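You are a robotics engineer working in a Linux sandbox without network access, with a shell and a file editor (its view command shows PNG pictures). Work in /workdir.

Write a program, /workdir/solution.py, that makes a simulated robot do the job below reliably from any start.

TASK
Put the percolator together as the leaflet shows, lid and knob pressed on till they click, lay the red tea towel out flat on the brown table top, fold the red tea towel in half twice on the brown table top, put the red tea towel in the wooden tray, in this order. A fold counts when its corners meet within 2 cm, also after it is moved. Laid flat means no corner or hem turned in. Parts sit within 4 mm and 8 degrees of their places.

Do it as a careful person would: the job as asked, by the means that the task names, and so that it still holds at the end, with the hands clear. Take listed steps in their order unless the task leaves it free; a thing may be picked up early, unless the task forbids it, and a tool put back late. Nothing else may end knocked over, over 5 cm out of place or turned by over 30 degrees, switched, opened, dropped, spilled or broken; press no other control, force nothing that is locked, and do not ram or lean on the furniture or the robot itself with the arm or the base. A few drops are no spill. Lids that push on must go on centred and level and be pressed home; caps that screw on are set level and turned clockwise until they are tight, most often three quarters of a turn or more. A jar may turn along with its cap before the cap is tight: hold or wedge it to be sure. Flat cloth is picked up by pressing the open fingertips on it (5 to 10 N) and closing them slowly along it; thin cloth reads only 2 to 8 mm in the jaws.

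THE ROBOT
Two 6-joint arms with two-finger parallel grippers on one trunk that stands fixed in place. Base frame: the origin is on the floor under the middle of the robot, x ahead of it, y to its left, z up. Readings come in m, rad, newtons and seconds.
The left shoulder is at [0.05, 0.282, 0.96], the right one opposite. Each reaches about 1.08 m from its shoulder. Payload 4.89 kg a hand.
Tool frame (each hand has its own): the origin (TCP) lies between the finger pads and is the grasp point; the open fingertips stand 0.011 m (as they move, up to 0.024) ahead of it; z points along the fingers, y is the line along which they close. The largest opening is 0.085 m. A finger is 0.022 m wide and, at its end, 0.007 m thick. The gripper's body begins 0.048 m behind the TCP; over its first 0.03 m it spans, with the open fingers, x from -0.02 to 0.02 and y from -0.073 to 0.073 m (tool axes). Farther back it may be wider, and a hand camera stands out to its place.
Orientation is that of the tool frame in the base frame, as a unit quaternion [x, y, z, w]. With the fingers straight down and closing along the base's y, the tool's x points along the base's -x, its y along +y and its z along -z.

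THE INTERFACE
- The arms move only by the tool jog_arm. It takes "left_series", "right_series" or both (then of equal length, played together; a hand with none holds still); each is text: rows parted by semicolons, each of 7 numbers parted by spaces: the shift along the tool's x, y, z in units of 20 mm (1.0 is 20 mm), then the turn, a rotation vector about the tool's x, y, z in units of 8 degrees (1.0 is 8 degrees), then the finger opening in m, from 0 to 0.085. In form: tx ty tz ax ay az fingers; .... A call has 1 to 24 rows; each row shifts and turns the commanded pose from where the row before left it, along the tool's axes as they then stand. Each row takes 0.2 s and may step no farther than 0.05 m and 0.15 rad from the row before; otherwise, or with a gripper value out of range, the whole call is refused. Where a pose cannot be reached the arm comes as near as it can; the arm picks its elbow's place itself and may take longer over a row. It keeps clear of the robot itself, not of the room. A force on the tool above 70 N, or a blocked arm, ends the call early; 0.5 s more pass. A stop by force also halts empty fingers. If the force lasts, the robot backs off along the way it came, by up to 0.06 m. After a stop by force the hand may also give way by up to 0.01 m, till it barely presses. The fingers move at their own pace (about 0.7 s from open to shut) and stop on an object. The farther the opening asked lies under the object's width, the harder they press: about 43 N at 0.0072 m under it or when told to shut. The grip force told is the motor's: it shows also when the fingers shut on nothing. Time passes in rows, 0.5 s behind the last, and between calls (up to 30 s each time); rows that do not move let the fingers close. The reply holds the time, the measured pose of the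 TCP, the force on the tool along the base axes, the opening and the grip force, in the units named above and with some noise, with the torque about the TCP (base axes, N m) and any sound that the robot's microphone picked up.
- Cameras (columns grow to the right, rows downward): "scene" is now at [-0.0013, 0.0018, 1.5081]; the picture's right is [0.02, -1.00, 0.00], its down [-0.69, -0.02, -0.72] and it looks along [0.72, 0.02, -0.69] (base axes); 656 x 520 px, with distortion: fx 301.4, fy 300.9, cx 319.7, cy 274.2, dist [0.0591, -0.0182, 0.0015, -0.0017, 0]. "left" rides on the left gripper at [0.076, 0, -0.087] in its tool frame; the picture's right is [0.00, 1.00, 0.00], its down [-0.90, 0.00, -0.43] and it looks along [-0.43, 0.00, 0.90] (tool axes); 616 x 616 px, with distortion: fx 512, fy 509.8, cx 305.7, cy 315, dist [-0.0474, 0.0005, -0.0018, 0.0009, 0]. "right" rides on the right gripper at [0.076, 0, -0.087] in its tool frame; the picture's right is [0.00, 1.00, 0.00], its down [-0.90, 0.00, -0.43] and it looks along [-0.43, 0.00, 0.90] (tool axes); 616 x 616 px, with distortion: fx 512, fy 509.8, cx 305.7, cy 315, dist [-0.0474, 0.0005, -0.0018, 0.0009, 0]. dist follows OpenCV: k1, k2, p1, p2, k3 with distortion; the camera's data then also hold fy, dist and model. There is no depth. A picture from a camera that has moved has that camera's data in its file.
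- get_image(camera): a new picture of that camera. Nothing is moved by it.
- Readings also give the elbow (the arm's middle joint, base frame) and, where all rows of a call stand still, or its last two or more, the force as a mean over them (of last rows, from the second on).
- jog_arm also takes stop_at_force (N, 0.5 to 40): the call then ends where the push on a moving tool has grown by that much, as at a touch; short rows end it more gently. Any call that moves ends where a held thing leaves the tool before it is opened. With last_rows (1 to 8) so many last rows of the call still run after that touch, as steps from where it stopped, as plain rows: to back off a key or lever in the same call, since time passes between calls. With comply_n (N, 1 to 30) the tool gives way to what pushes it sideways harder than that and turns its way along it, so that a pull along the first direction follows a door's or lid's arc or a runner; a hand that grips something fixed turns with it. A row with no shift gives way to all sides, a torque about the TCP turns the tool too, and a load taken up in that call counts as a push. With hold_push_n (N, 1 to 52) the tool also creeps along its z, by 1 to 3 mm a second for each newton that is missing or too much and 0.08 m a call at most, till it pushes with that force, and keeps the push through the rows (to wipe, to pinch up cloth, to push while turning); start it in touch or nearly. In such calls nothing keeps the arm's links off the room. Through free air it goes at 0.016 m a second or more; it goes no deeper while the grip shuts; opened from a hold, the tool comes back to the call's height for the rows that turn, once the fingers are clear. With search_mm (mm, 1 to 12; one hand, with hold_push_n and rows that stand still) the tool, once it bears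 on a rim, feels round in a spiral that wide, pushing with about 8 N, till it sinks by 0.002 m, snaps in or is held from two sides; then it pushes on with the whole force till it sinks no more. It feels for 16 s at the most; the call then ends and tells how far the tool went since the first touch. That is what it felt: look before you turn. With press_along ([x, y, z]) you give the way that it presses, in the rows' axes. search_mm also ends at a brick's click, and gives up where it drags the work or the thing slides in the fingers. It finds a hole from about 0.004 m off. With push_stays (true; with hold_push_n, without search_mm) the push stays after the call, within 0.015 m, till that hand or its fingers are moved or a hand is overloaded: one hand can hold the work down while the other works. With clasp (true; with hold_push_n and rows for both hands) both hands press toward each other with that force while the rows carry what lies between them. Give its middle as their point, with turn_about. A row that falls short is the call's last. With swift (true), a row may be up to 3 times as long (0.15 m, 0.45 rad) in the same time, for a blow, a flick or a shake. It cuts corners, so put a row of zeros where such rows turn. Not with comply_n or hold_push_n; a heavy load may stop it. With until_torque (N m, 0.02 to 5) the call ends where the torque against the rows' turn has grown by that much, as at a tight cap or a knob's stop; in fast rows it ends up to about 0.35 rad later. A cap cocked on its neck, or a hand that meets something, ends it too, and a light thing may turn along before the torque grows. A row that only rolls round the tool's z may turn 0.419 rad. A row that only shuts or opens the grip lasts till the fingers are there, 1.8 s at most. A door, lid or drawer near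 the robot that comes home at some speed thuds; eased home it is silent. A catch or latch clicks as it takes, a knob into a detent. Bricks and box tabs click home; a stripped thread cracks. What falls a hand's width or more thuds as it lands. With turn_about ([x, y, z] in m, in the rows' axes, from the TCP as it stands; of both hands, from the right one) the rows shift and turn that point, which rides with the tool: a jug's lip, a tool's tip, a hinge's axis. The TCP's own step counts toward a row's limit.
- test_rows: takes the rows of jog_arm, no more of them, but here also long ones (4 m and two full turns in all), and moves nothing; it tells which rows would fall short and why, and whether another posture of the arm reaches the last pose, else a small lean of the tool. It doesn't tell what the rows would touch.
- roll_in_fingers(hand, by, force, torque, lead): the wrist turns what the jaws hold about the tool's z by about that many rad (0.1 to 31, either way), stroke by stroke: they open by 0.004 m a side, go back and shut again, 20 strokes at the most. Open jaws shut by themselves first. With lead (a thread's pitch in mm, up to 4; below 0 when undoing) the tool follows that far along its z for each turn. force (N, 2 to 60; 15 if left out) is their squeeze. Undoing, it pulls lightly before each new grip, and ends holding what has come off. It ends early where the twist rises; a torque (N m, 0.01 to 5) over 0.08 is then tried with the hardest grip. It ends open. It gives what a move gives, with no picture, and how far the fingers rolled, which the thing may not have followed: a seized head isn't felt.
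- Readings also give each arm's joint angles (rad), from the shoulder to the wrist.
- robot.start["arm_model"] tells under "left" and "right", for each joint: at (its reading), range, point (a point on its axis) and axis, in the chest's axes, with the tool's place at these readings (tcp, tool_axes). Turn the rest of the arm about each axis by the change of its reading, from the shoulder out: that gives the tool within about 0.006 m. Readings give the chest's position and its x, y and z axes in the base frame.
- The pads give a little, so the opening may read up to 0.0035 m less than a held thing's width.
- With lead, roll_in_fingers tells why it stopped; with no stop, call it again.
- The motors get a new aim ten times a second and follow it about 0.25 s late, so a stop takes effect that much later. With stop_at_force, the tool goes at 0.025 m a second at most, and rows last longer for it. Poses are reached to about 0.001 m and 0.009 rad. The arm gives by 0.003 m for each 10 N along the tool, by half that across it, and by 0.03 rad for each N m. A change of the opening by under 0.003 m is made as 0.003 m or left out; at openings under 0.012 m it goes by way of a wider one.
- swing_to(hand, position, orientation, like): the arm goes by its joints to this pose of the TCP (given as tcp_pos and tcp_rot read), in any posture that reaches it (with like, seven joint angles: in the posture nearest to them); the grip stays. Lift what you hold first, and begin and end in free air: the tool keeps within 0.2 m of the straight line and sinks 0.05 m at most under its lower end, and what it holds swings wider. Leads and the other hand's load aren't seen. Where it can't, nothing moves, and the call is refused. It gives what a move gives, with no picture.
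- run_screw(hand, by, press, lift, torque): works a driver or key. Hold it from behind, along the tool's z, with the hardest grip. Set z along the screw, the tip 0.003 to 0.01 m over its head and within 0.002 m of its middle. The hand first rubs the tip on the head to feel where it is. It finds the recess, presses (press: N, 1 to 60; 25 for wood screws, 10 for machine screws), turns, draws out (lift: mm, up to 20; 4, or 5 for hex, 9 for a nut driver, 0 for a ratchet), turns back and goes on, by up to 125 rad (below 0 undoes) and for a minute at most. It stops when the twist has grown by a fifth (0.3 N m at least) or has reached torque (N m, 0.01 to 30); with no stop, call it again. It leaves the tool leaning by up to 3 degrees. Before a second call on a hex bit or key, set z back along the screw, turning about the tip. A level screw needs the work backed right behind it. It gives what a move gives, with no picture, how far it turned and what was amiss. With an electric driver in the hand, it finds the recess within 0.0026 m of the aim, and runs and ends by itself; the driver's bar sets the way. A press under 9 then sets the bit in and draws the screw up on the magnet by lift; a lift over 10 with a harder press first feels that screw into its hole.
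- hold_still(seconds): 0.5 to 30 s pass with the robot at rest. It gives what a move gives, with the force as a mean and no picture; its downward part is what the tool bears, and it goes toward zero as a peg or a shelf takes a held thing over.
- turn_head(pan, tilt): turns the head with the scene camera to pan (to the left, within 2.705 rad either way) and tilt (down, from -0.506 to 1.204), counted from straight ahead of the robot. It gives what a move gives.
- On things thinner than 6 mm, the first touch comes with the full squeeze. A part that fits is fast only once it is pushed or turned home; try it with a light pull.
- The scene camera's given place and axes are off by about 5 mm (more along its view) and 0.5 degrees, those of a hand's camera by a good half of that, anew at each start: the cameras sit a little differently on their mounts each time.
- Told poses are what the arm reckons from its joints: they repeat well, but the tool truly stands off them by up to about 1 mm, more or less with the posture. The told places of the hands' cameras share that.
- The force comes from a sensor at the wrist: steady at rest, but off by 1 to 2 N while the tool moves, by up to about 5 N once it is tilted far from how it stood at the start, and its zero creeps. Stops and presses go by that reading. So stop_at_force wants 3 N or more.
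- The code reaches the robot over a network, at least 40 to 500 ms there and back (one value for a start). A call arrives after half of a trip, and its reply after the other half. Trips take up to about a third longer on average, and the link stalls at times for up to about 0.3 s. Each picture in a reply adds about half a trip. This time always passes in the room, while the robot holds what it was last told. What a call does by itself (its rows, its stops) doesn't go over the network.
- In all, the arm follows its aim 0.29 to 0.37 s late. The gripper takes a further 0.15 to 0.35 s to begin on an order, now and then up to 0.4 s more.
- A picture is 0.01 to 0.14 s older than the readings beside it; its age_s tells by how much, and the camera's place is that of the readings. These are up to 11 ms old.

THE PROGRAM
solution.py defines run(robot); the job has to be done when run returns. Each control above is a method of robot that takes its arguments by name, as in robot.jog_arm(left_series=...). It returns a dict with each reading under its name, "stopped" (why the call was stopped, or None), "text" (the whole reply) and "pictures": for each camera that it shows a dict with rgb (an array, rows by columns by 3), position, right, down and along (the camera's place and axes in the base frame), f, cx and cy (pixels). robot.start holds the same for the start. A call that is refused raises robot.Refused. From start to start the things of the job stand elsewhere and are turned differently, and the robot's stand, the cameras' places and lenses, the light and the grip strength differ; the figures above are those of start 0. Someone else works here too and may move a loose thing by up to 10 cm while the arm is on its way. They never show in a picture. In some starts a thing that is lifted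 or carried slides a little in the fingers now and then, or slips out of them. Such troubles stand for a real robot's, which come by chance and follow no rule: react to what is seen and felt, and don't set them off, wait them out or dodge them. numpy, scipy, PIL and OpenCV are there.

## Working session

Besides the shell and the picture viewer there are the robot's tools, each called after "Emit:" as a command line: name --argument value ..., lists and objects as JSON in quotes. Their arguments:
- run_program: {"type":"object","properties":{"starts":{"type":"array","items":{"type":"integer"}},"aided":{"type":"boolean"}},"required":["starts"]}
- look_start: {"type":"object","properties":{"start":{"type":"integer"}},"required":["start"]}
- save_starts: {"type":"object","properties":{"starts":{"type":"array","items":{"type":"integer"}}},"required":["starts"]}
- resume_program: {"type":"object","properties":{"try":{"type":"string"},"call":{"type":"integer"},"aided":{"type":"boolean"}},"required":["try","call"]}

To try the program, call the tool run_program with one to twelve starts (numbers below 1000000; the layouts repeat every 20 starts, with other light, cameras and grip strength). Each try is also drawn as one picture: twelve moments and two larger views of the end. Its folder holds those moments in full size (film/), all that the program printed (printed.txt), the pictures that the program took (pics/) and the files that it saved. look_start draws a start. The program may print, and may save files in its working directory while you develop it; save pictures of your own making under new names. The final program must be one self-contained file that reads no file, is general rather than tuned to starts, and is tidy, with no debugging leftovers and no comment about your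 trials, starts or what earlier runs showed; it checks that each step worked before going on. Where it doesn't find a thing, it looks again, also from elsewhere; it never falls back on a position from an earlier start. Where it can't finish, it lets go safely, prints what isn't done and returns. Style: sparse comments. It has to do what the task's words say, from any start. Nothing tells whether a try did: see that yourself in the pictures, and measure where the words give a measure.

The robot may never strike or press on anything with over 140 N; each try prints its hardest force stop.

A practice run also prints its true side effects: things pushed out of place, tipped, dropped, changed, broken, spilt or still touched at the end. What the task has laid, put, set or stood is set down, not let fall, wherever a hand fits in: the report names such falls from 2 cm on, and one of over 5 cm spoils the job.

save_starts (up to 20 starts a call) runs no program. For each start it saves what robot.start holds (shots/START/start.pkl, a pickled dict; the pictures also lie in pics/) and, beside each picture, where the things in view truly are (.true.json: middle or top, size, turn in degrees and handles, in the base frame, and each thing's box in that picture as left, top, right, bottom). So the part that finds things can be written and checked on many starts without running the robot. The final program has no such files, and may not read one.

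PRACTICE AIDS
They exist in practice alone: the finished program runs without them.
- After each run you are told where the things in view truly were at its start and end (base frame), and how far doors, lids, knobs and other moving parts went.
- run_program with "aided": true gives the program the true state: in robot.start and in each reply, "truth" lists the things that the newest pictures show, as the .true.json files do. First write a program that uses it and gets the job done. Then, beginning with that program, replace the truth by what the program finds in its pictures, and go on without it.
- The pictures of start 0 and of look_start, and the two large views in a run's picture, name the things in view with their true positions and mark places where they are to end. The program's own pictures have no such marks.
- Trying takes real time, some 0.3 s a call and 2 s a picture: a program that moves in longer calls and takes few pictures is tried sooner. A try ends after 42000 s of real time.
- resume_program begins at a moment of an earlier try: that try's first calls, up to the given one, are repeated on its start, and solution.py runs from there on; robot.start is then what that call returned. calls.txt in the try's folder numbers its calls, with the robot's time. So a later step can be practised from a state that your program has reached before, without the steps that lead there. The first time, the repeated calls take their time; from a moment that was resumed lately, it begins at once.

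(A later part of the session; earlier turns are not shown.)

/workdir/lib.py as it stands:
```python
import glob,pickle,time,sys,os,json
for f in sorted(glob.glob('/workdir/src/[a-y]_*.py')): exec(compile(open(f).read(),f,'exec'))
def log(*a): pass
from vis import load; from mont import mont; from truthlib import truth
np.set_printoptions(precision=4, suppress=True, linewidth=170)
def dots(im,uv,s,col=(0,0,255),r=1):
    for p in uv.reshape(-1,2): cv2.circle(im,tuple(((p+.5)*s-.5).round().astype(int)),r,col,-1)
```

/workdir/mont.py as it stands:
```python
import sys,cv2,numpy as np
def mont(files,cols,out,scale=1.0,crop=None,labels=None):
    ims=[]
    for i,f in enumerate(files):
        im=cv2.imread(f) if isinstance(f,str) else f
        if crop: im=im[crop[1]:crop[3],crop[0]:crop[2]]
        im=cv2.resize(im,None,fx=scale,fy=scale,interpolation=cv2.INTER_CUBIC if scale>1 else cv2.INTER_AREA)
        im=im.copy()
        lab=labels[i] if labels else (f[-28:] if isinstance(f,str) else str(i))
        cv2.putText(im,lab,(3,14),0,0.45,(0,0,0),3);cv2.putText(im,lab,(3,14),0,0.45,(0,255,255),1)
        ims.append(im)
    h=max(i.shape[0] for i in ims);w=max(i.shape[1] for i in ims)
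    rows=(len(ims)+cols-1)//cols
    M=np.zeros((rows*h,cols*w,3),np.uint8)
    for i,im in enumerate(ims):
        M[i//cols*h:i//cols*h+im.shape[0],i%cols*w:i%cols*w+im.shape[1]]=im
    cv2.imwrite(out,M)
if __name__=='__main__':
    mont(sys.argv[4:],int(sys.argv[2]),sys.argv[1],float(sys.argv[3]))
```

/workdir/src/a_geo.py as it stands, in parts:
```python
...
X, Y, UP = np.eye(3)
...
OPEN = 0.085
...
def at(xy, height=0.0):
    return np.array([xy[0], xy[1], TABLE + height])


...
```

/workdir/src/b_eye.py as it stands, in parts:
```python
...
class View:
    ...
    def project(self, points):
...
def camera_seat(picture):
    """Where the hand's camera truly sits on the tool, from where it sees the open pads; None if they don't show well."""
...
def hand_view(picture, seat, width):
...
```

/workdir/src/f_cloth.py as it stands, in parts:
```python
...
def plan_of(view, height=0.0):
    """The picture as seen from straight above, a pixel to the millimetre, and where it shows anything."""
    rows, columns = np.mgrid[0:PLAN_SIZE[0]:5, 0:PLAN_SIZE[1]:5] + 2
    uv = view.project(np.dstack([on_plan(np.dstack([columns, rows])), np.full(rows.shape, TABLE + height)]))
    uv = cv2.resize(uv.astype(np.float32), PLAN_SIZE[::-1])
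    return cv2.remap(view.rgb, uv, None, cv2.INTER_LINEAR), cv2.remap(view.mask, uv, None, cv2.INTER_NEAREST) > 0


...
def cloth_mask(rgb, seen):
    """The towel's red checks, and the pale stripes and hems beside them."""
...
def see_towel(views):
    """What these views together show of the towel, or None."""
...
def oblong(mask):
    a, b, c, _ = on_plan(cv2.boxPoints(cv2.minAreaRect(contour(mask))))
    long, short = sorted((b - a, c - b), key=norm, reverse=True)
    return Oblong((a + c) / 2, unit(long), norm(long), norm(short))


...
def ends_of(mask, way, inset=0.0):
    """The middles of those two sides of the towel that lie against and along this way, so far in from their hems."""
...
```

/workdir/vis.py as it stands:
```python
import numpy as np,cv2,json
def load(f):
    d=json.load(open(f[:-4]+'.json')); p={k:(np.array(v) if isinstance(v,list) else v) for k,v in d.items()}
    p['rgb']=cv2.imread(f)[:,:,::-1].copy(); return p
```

View /workdir/v/a.png

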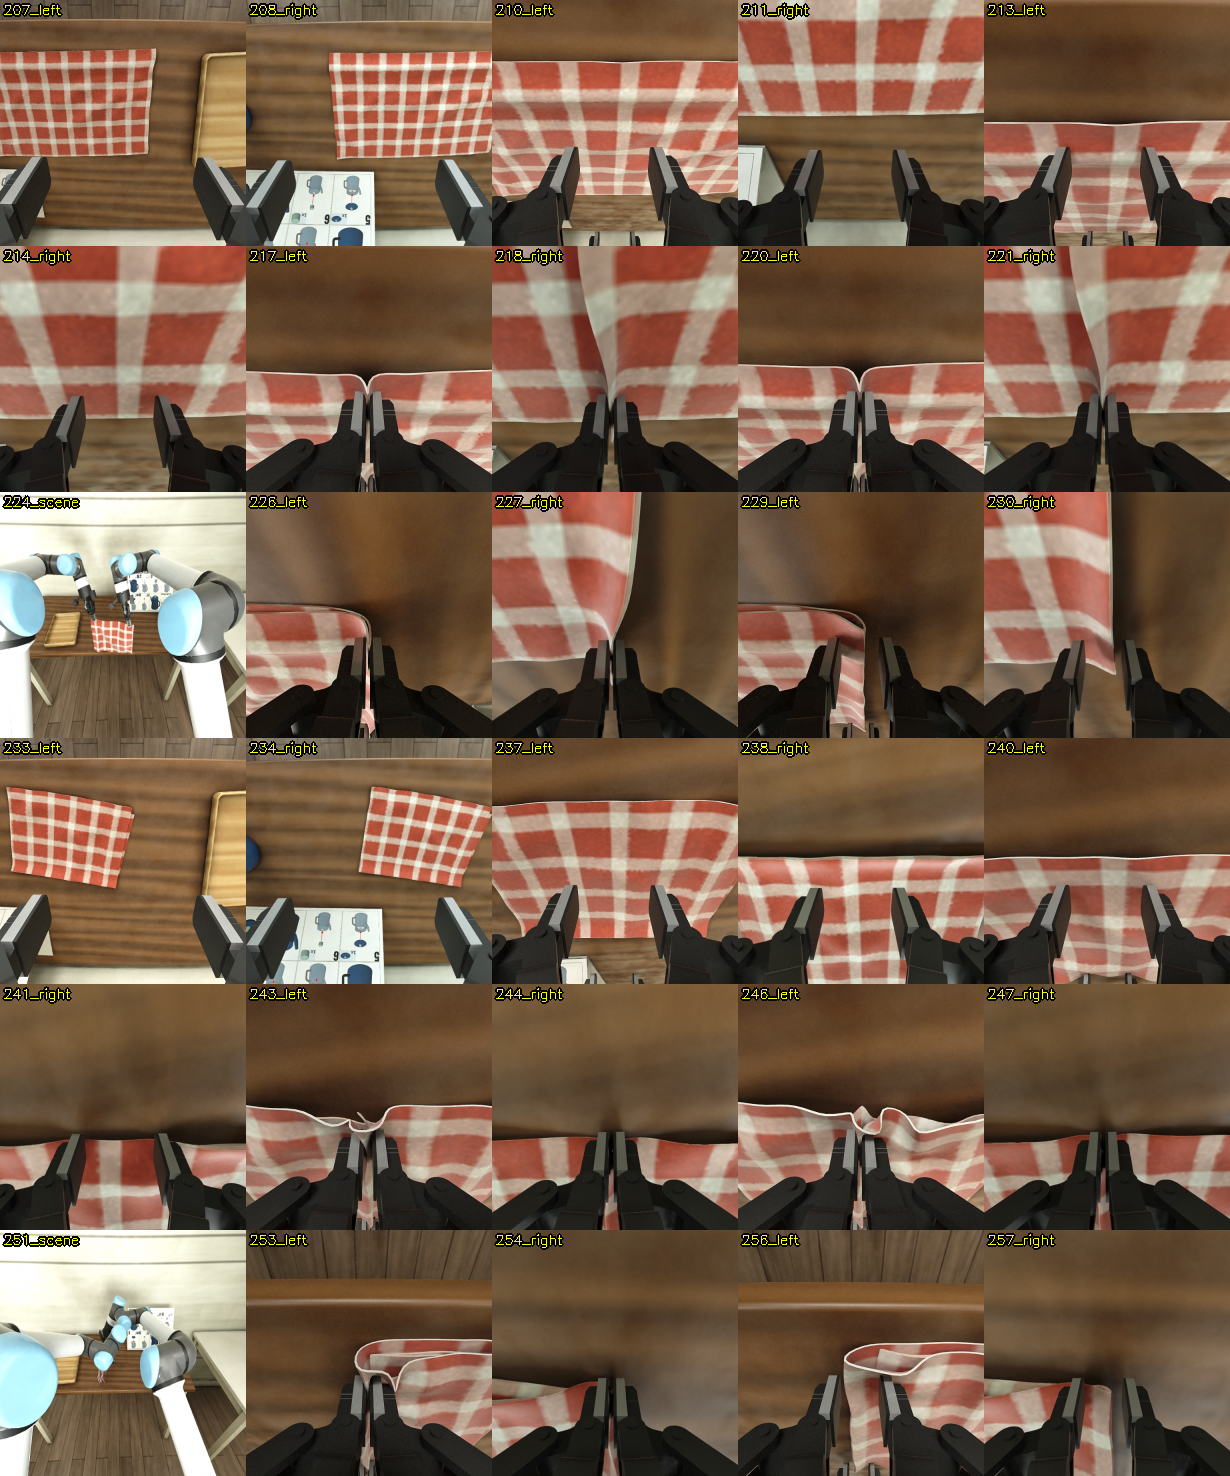

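```bash
cd /workdir && python3 - <<'E'
import cv2,glob
from mont import mont
fs=['runs/029_start55/pics/%s.png'%n for n in('240_left','243_left','246_left','253_left')]
g=sorted(glob.glob('runs/028_start55/pics/*left.png')); print([f[-12:] for f in g])
fs+=g[2:6]
ims=[cv2.resize(cv2.imread(f)[150:550,106:506],(616,616),interpolation=cv2.INTER_CUBIC) for f in fs]
mont(ims,4,'v/a.png',0.6,labels=[f[5:8]+f[-13:-4] for f in fs])
E
cat runs/029_start55/calls.txt | awk '{printf "%s:%s ",$1,$2}' | cut -c1-3000 | tail -c 900
```

```text
['237_left.png', '240_left.png', '243_left.png', '247_left.png', '250_left.png', '256_left.png', '259_left.png', '263_left.png', '266_left.png', '268_left.png', '274_left.png', '276_left.png', '281_left.png', '283_left.png', '285_left.png', '289_left.png', '294_left.png', '296_left.png']
35:244.3 136:244.4 137:247.0 138:247.1 139:249.1 140:252.9 141:254.1 142:255.5 143:255.7 144:255.9 145:261.5 146:263.6 147:263.7 148:264.0 149:266.5 150:268.9 151:270.8 152:274.8 153:276.1 154:276.2 155:276.5 156:280.6 157:281.8 158:281.9 159:286.5 160:288.4 161:292.6 162:294.5 163:294.6 164:294.9 165:300.7 166:300.9 167:301.1 168:303.3 169:307.1 170:308.3 171:309.9 172:310.1 173:310.4 174:313.9 175:314.0 176:314.3 177:316.6 178:316.8 179:317.1 180:347.0 181:347.1 182:347.4 183:349.6 184:349.8 185:350.0 186:355.6 187:356.8 188:356.9 189:361.8 190:362.0 191:362.2 192:364.4 193:364.5 194:364.8 195:366.9 196:371.6 197:371.7 198:372.0 199:378.1 200:378.2 201:378.5 202:380.9 203:381.0 204:381.3 205:392.8 206:393.0 207:393.2 208:395.4 209:395.6 210:395.8 211:399.1 212:400.3 213:400.4 214:404.4 215:404.5 216:404.8 217:406.9 218:407.0 219:407.3 220:409.4 221:411.3 222:415.1 223:419.0 224:422.8 
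```

View /workdir/v/a.png

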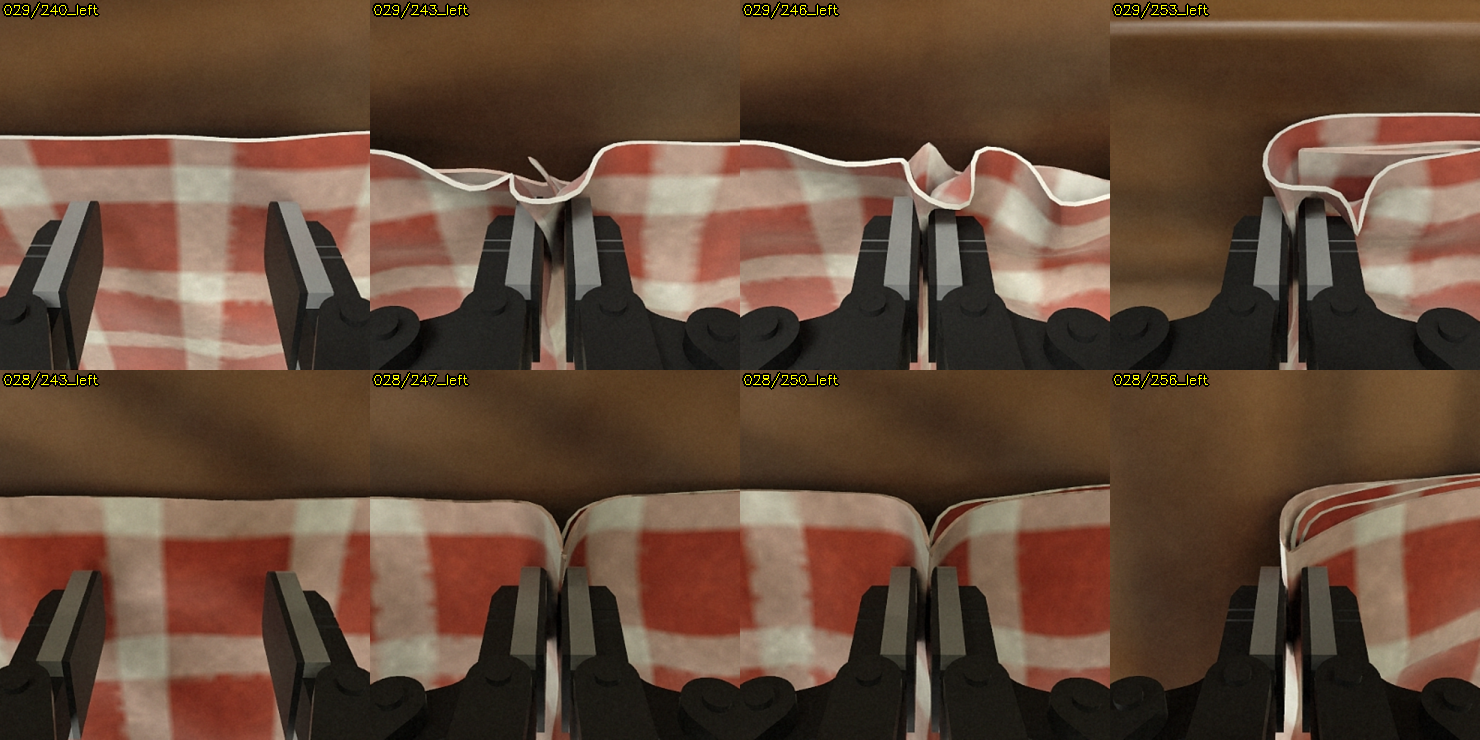

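```bash
cd /workdir; ls -la --time-style=full-iso runs/029_start55 runs/029_start55/pics | awk '{print $7,$9}' | cut -c1-8,19- | head -30; for r in 020 021 022 023 024 025 026 027 028 029; do stat -c '%y %n' runs/${r}_*/film.png | cut -c12-19,36-; done; cat runs/029_start55/printed.txt | head
```

```text
 
 
15:20:40 .
14:40:16 ..
00:00:00 calls.txt
15:20:40 film
00:00:00 film.png
15:18:57 log.txt
15:18:19 pics
14:40:17 printed.txt
14:40:16 solution.py
 
 
 
15:18:19 .
15:20:40 ..
00:00:00 207_left.json
00:00:00 207_left.png
00:00:00 208_right.json
00:00:00 208_right.png
00:00:00 210_left.json
00:00:00 210_left.png
00:00:00 211_right.json
00:00:00 211_right.png
00:00:00 213_left.json
00:00:00 213_left.png
00:00:00 214_right.json
00:00:00 214_right.png
00:00:00 217_left.json
00:00:00 217_left.png
00:00:00 runs/020_start55/film.png
00:00:00 runs/021_start55/film.png
00:00:00 runs/022_start55/film.png
00:00:00 runs/023_start55/film.png
00:00:00 runs/024_start55/film.png
00:00:00 runs/025_start55/film.png
00:00:00 runs/026_start55/film.png
00:00:00 runs/027_start55/film.png
00:00:00 runs/028_start55/film.png
00:00:00 runs/029_start55/film.png
```

```bash
cd /workdir && python3 - <<'E'
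import json,glob
for f in glob.glob('shots/15/*.true.json')+glob.glob('shots/15/pics/*.true.json'):
    d=json.load(open(f))
    for t in (d if isinstance(d,list) else d.get('things',d)):
        if 'towel' in str(t) or 'tray' in str(t): print(f,t)
E
ls shots/15 shots/15/pics; tail -c 1500 runs/029_start55/calls.txt
```

```text
shots/15/pics/000_scene.true.json {'name': 'red tea towel', 'centre': [0.901, 0.158, 0.759], 'corners': [[1.053, 0.233, 0.741], [0.79, 0.197, 0.745], [0.842, 0.107, 0.769], [1.037, 0.118, 0.751]], 'top_z': 0.798, 'own_corners': [[0.801, 0.152, 0.741], [0.894, 0.202, 0.741], [1.053, 0.233, 0.741], [0.909, 0.085, 0.741]], 'lies_open': 0.28, 'box': [255, 247, 293, 291]}
shots/15/pics/000_scene.true.json {'name': 'wooden tray inside', 'top': [0.802, 0.432, 0.744], 'size': [0.204, 0.274], 'yaw': -86.0}
shots/15/pics/000_scene.true.json {'name': 'wooden tray', 'centre': [0.802, 0.432, 0.755], 'size': [0.22, 0.29, 0.03], 'yaw': -86.0, 'tilt': 0, 'foot_top_z': [0.74, 0.77], 'box': [148, 258, 230, 322]}
shots/15/pics/000_right.true.json {'name': 'red tea towel', 'centre': [0.901, 0.158, 0.759], 'corners': [[1.053, 0.233, 0.741], [0.79, 0.197, 0.745], [0.842, 0.107, 0.769], [1.037, 0.118, 0.751]], 'top_z': 0.798, 'own_corners': [[0.801, 0.152, 0.741], [0.894, 0.202, 0.741], [1.053, 0.233, 0.741], [0.909, 0.085, 0.741]], 'lies_open': 0.28}
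shots/15/pics/000_right.true.json {'name': 'wooden tray inside', 'top': [0.802, 0.432, 0.744], 'size': [0.204, 0.274], 'yaw': -86.0}
shots/15/pics/000_right.true.json {'name': 'wooden tray', 'centre': [0.802, 0.432, 0.755], 'size': [0.22, 0.29, 0.03], 'yaw': -86.0, 'tilt': 0, 'foot_top_z': [0.74, 0.77]}
shots/15/pics/000_left.true.json {'name': 'red tea towel', 'centre': [0.901, 0.158, 0.759], 'corners': [[1.053, 0.233, 0.741], [0.79, 0.197, 0.745], [0.842, 0.107, 0.769], [1.037, 0.118, 0.751]], 'top_z': 0.798, 'own_corners': [[0.801, 0.152, 0.741], [0.894, 0.202, 0.741], [1.053, 0.233, 0.741], [0.909, 0.085, 0.741]], 'lies_open': 0.28, 'box': [124, 332, 272, 527]}
shots/15/pics/000_left.true.json {'name': 'wooden tray inside', 'top': [0.802, 0.432, 0.744], 'size': [0.204, 0.274], 'yaw': -86.0}
shots/15/pics/000_left.true.json {'name': 'wooden tray', 'centre': [0.802, 0.432, 0.755], 'size': [0.22, 0.29, 0.03], 'yaw': -86.0, 'tilt': 0, 'foot_top_z': [0.74, 0.77], 'box': [349, 206, 604, 483]}
shots/15:
pics
start.pkl

shots/15/pics:
000_left.json
000_left.png
000_left.true.json
000_right.json
000_right.png
000_right.true.json
000_scene.json
000_scene.png
000_scene.true.json
6.2 s get_image
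155 276.5 s get_image
156 280.6 s jog_arm
157 281.8 s hold_still
158 281.9 s get_image
159 286.5 s jog_arm
160 288.4 s jog_arm
161 292.6 s jog_arm
162 294.5 s jog_arm
163 294.6 s get_image
164 294.9 s get_image
165 300.7 s jog_arm
166 300.9 s get_image
167 301.1 s get_image
168 303.3 s jog_arm
169 307.1 s jog_arm
170 308.3 s hold_still
171 309.9 s jog_arm
172 310.1 s get_image
173 310.4 s get_image
174 313.9 s jog_arm
175 314.0 s get_image
176 314.3 s get_image
177 316.6 s jog_arm
178 316.8 s get_image
179 317.1 s get_image
180 347.0 s jog_arm
181 347.1 s get_image
182 347.4 s get_image
183 349.6 s jog_arm
184 349.8 s get_image
185 350.0 s get_image
186 355.6 s jog_arm
187 356.8 s hold_still
188 356.9 s get_image
189 361.8 s jog_arm
190 362.0 s get_image
191 362.2 s get_image
192 364.4 s jog_arm
193 364.5 s get_image
194 364.8 s get_image
195 366.9 s jog_arm
196 371.6 s jog_arm
197 371.7 s get_image
198 372.0 s get_image
199 378.1 s jog_arm
200 378.2 s get_image
201 378.5 s get_image
202 380.9 s jog_arm
203 381.0 s get_image
204 381.3 s get_image
205 392.8 s jog_arm
206 393.0 s get_image
207 393.2 s get_image
208 395.4 s jog_arm
209 395.6 s get_image
210 395.8 s get_image
211 399.1 s jog_arm
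212 400.3 s hold_still
213 400.4 s get_image
214 404.4 s jog_arm
215 404.5 s get_image
216 404.8 s get_image
217 406.9 s jog_arm
218 407.0 s get_image
219 407.3 s get_image
220 409.4 s jog_arm
221 411.3 s jog_arm
222 415.1 s jog_arm
223 419.0 s jog_arm
224 422.8 s jog_arm
```

```bash
cd /workdir && python3 - <<'E'
import cv2,glob
from mont import mont
fs=['runs/029_start55/pics/%s.png'%n for n in('220_left','226_left','229_left','227_right')]
g=sorted(glob.glob('runs/025_start55/pics/*.png')); print([f[-13:] for f in g][:20])
L=[f for f in g if 'left' in f]; Rr=[f for f in g if 'right' in f]
fs+=L[4:7]+[Rr[5]]
ims=[cv2.resize(cv2.imread(f)[150:616,75:541],(616,616),interpolation=cv2.INTER_CUBIC) for f in fs]
mont(ims,4,'v/a.png',0.6,labels=[f[5:8]+f[-13:-4] for f in fs])
E
```

```text
['/209_left.png', '210_right.png', '/212_left.png', '213_right.png', '/215_left.png', '216_right.png', '/219_left.png', '220_right.png', '/222_left.png', '223_right.png', '226_scene.png', '/228_left.png', '229_right.png', '/231_left.png', '232_right.png', '/235_left.png', '236_right.png', '/239_left.png', '240_right.png', '/242_left.png']
```

View /workdir/v/a.png

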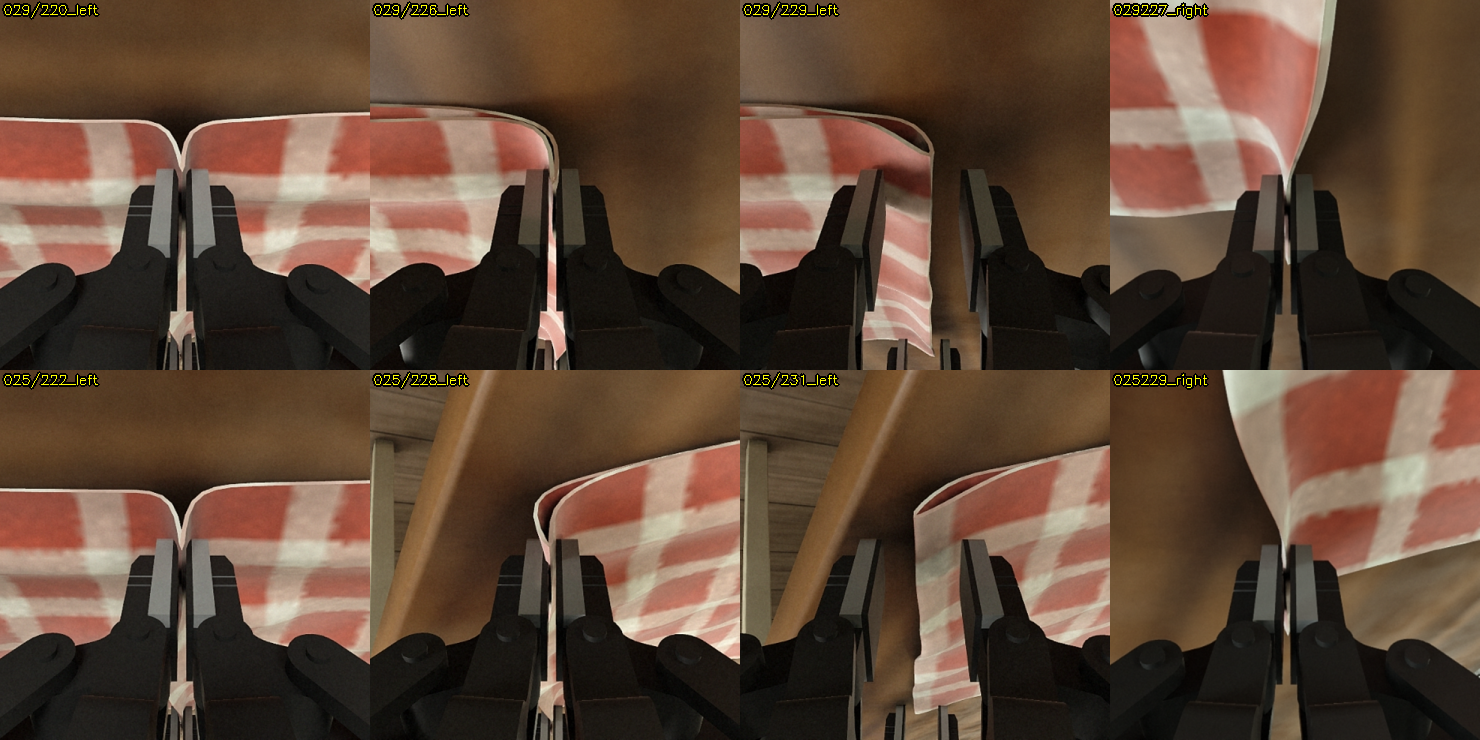

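```bash
cd /workdir && python3 - <<'E'
exec(open('lib.py').read())
ims=[];lab=[]
for f,c in (('029_start55/pics/233_left',(0.708,0.135)),('029_start55/pics/233_left',(0.66,-0.125)),('029_start55/pics/234_right',(0.708,0.135)),('029_start55/pics/234_right',(0.66,-0.125)),('028_start55/pics/263_left',(0.78,0.135)),('028_start55/pics/266_left',(0.78,0.135)),('028_start55/pics/268_left',(0.78,0.135)),('029_start55/pics/224_scene',(0.6,0.13))):
    v=View(load('runs/'+f+'.png')); uv=v.project(at(c)); r=60 if '26' not in f[-9:] or '263' in f else 200
    M=np.array([[r/308,0,uv[0]-r],[0,r/308,uv[1]-r]])
    ims.append(cv2.warpAffine(v.rgb[...,::-1].copy(),M,(616,616),flags=cv2.INTER_CUBIC|cv2.WARP_INVERSE_MAP)); lab.append(f[:3]+f[-9:])
mont(ims,4,'v/a.png',0.6,labels=lab)
E
```

```text
(no output)
```

View /workdir/v/a.png

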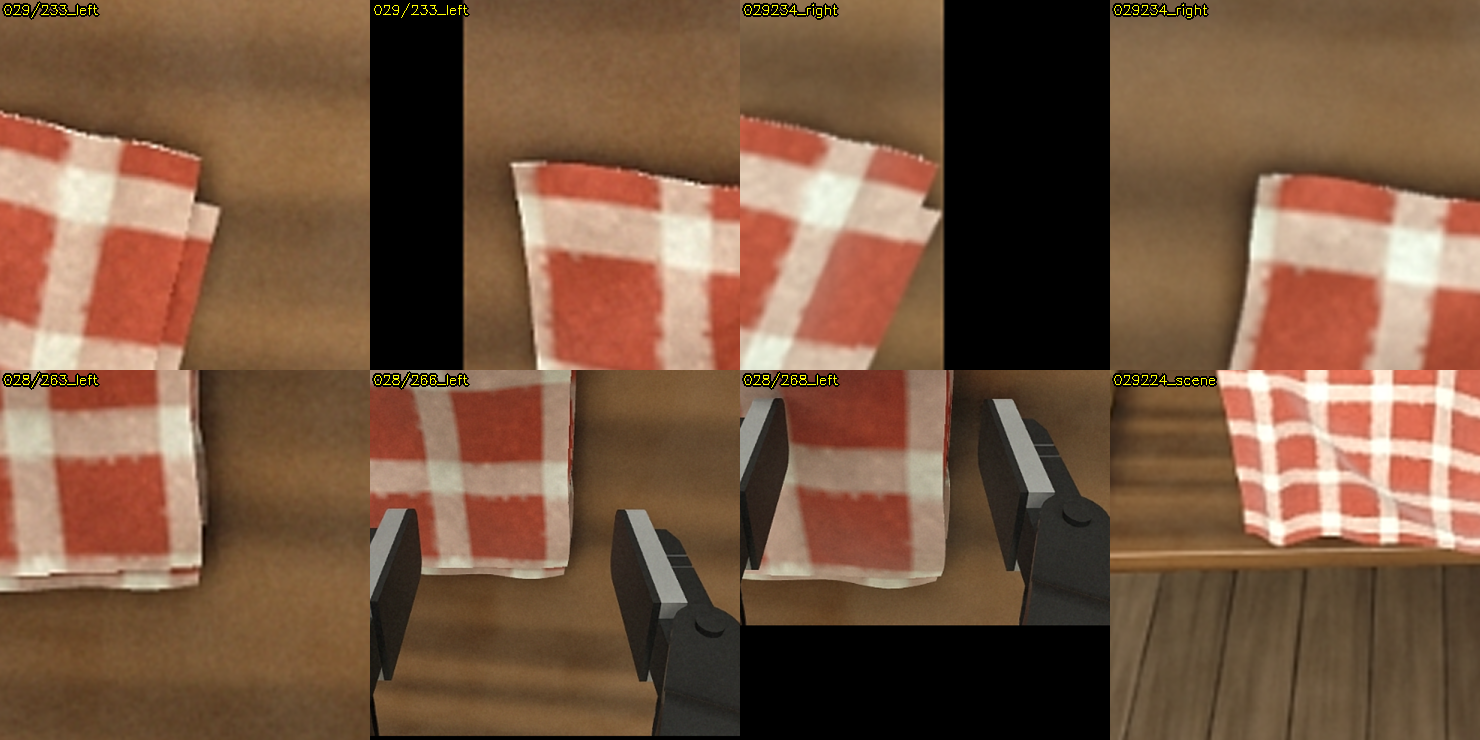

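```bash
cd /workdir && python3 - <<'E'
exec(open('lib.py').read())
import re
L=open('runs/010_start55/log.txt').read()
seats={c:camera_seat(load('runs/010_start55/pics/000_%s.png'%c)) for c in('left','right')}
for run,a,b in(('029',207,208),('029',233,234),('028',237,238),('028',263,264)):
    vs=[hand_view(load('runs/%s_start55/pics/%d_%s.png'%(run,n,c)),seats[c],OPEN) for n,c in((a,'left'),(b,'right'))]
    s=see_towel(vs); print(run,a,oblong(s.mask)); print(' ends',ends_of(s.mask,X[:2],0.026)); print(' tips',[t.at for t in s.tips])
    if a==207:
        for v in vs:
            m=cloth_mask(*plan_of(v))[0]
            print([ (round(0.56+r*0.001,3),np.round(np.flatnonzero(m[r])[[0,-1]]*0.001-0.55,3).tolist()) for r in range(110,360,25)])
E
```

```text
029 207 Oblong(centre=array([0.799 , 0.0045]), along=array([-0.0149,  0.9999]), length=np.float64(0.42304247322231736), width=np.float64(0.2779540799911166))
 ends [array([0.6896, 0.0034]), array([0.9083, 0.0043])]
 tips [array([0.9233, 0.2118]), array([0.6563, 0.2144]), array([ 0.663 , -0.1996]), array([ 0.9405, -0.2039])]
[(0.67, [-0.125, 0.214]), (0.695, [-0.131, 0.211]), (0.72, [-0.137, 0.209]), (0.745, [-0.143, 0.209]), (0.77, [-0.149, 0.209]), (0.795, [-0.155, 0.207]), (0.82, [-0.161, 0.207]), (0.845, [-0.168, 0.209]), (0.87, [-0.174, 0.209]), (0.895, [-0.181, 0.21])]
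[(0.67, [-0.201, 0.155]), (0.695, [-0.205, 0.161]), (0.72, [-0.202, 0.167]), (0.745, [-0.203, 0.173]), (0.77, [-0.203, 0.179]), (0.795, [-0.204, 0.185]), (0.82, [-0.202, 0.191]), (0.845, [-0.203, 0.197]), (0.87, [-0.203, 0.204]), (0.895, [-0.202, 0.21])]
029 233 Oblong(centre=array([ 0.7823, -0.0109]), along=array([0.1789, 0.9839]), length=np.float64(0.2838017449746984), width=np.float64(0.21806135053057465))
 ends [array([0.701 , 0.0036]), array([ 0.8622, -0.0289])]
 tips [array([ 0.8645, -0.1671]), array([0.9122, 0.1   ]), array([ 0.6562, -0.1327]), array([0.7001, 0.1334]), array([0.7206, 0.1437])]
028 237 Oblong(centre=array([0.7638, 0.0096]), along=array([-0.4246,  0.9054]), length=np.float64(0.28323434745688053), width=np.float64(0.2152519670910079))
 ends [array([ 0.6953, -0.0234]), array([0.8363, 0.0433])]
 tips [array([ 0.7284, -0.16  ]), array([0.8009, 0.1824]), array([0.6157, 0.0907]), array([ 0.9177, -0.0753])]
028 263 Oblong(centre=array([0.7206, 0.0377]), along=array([0.0157, 0.9999]), length=np.float64(0.21006843285566193), width=np.float64(0.1458401629946122))
 ends [array([0.6739, 0.0374]), array([0.7673, 0.037 ])]
 tips [array([0.6497, 0.1375]), array([ 0.7922, -0.0674]), array([ 0.6523, -0.0638]), array([0.7926, 0.1389])]
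```

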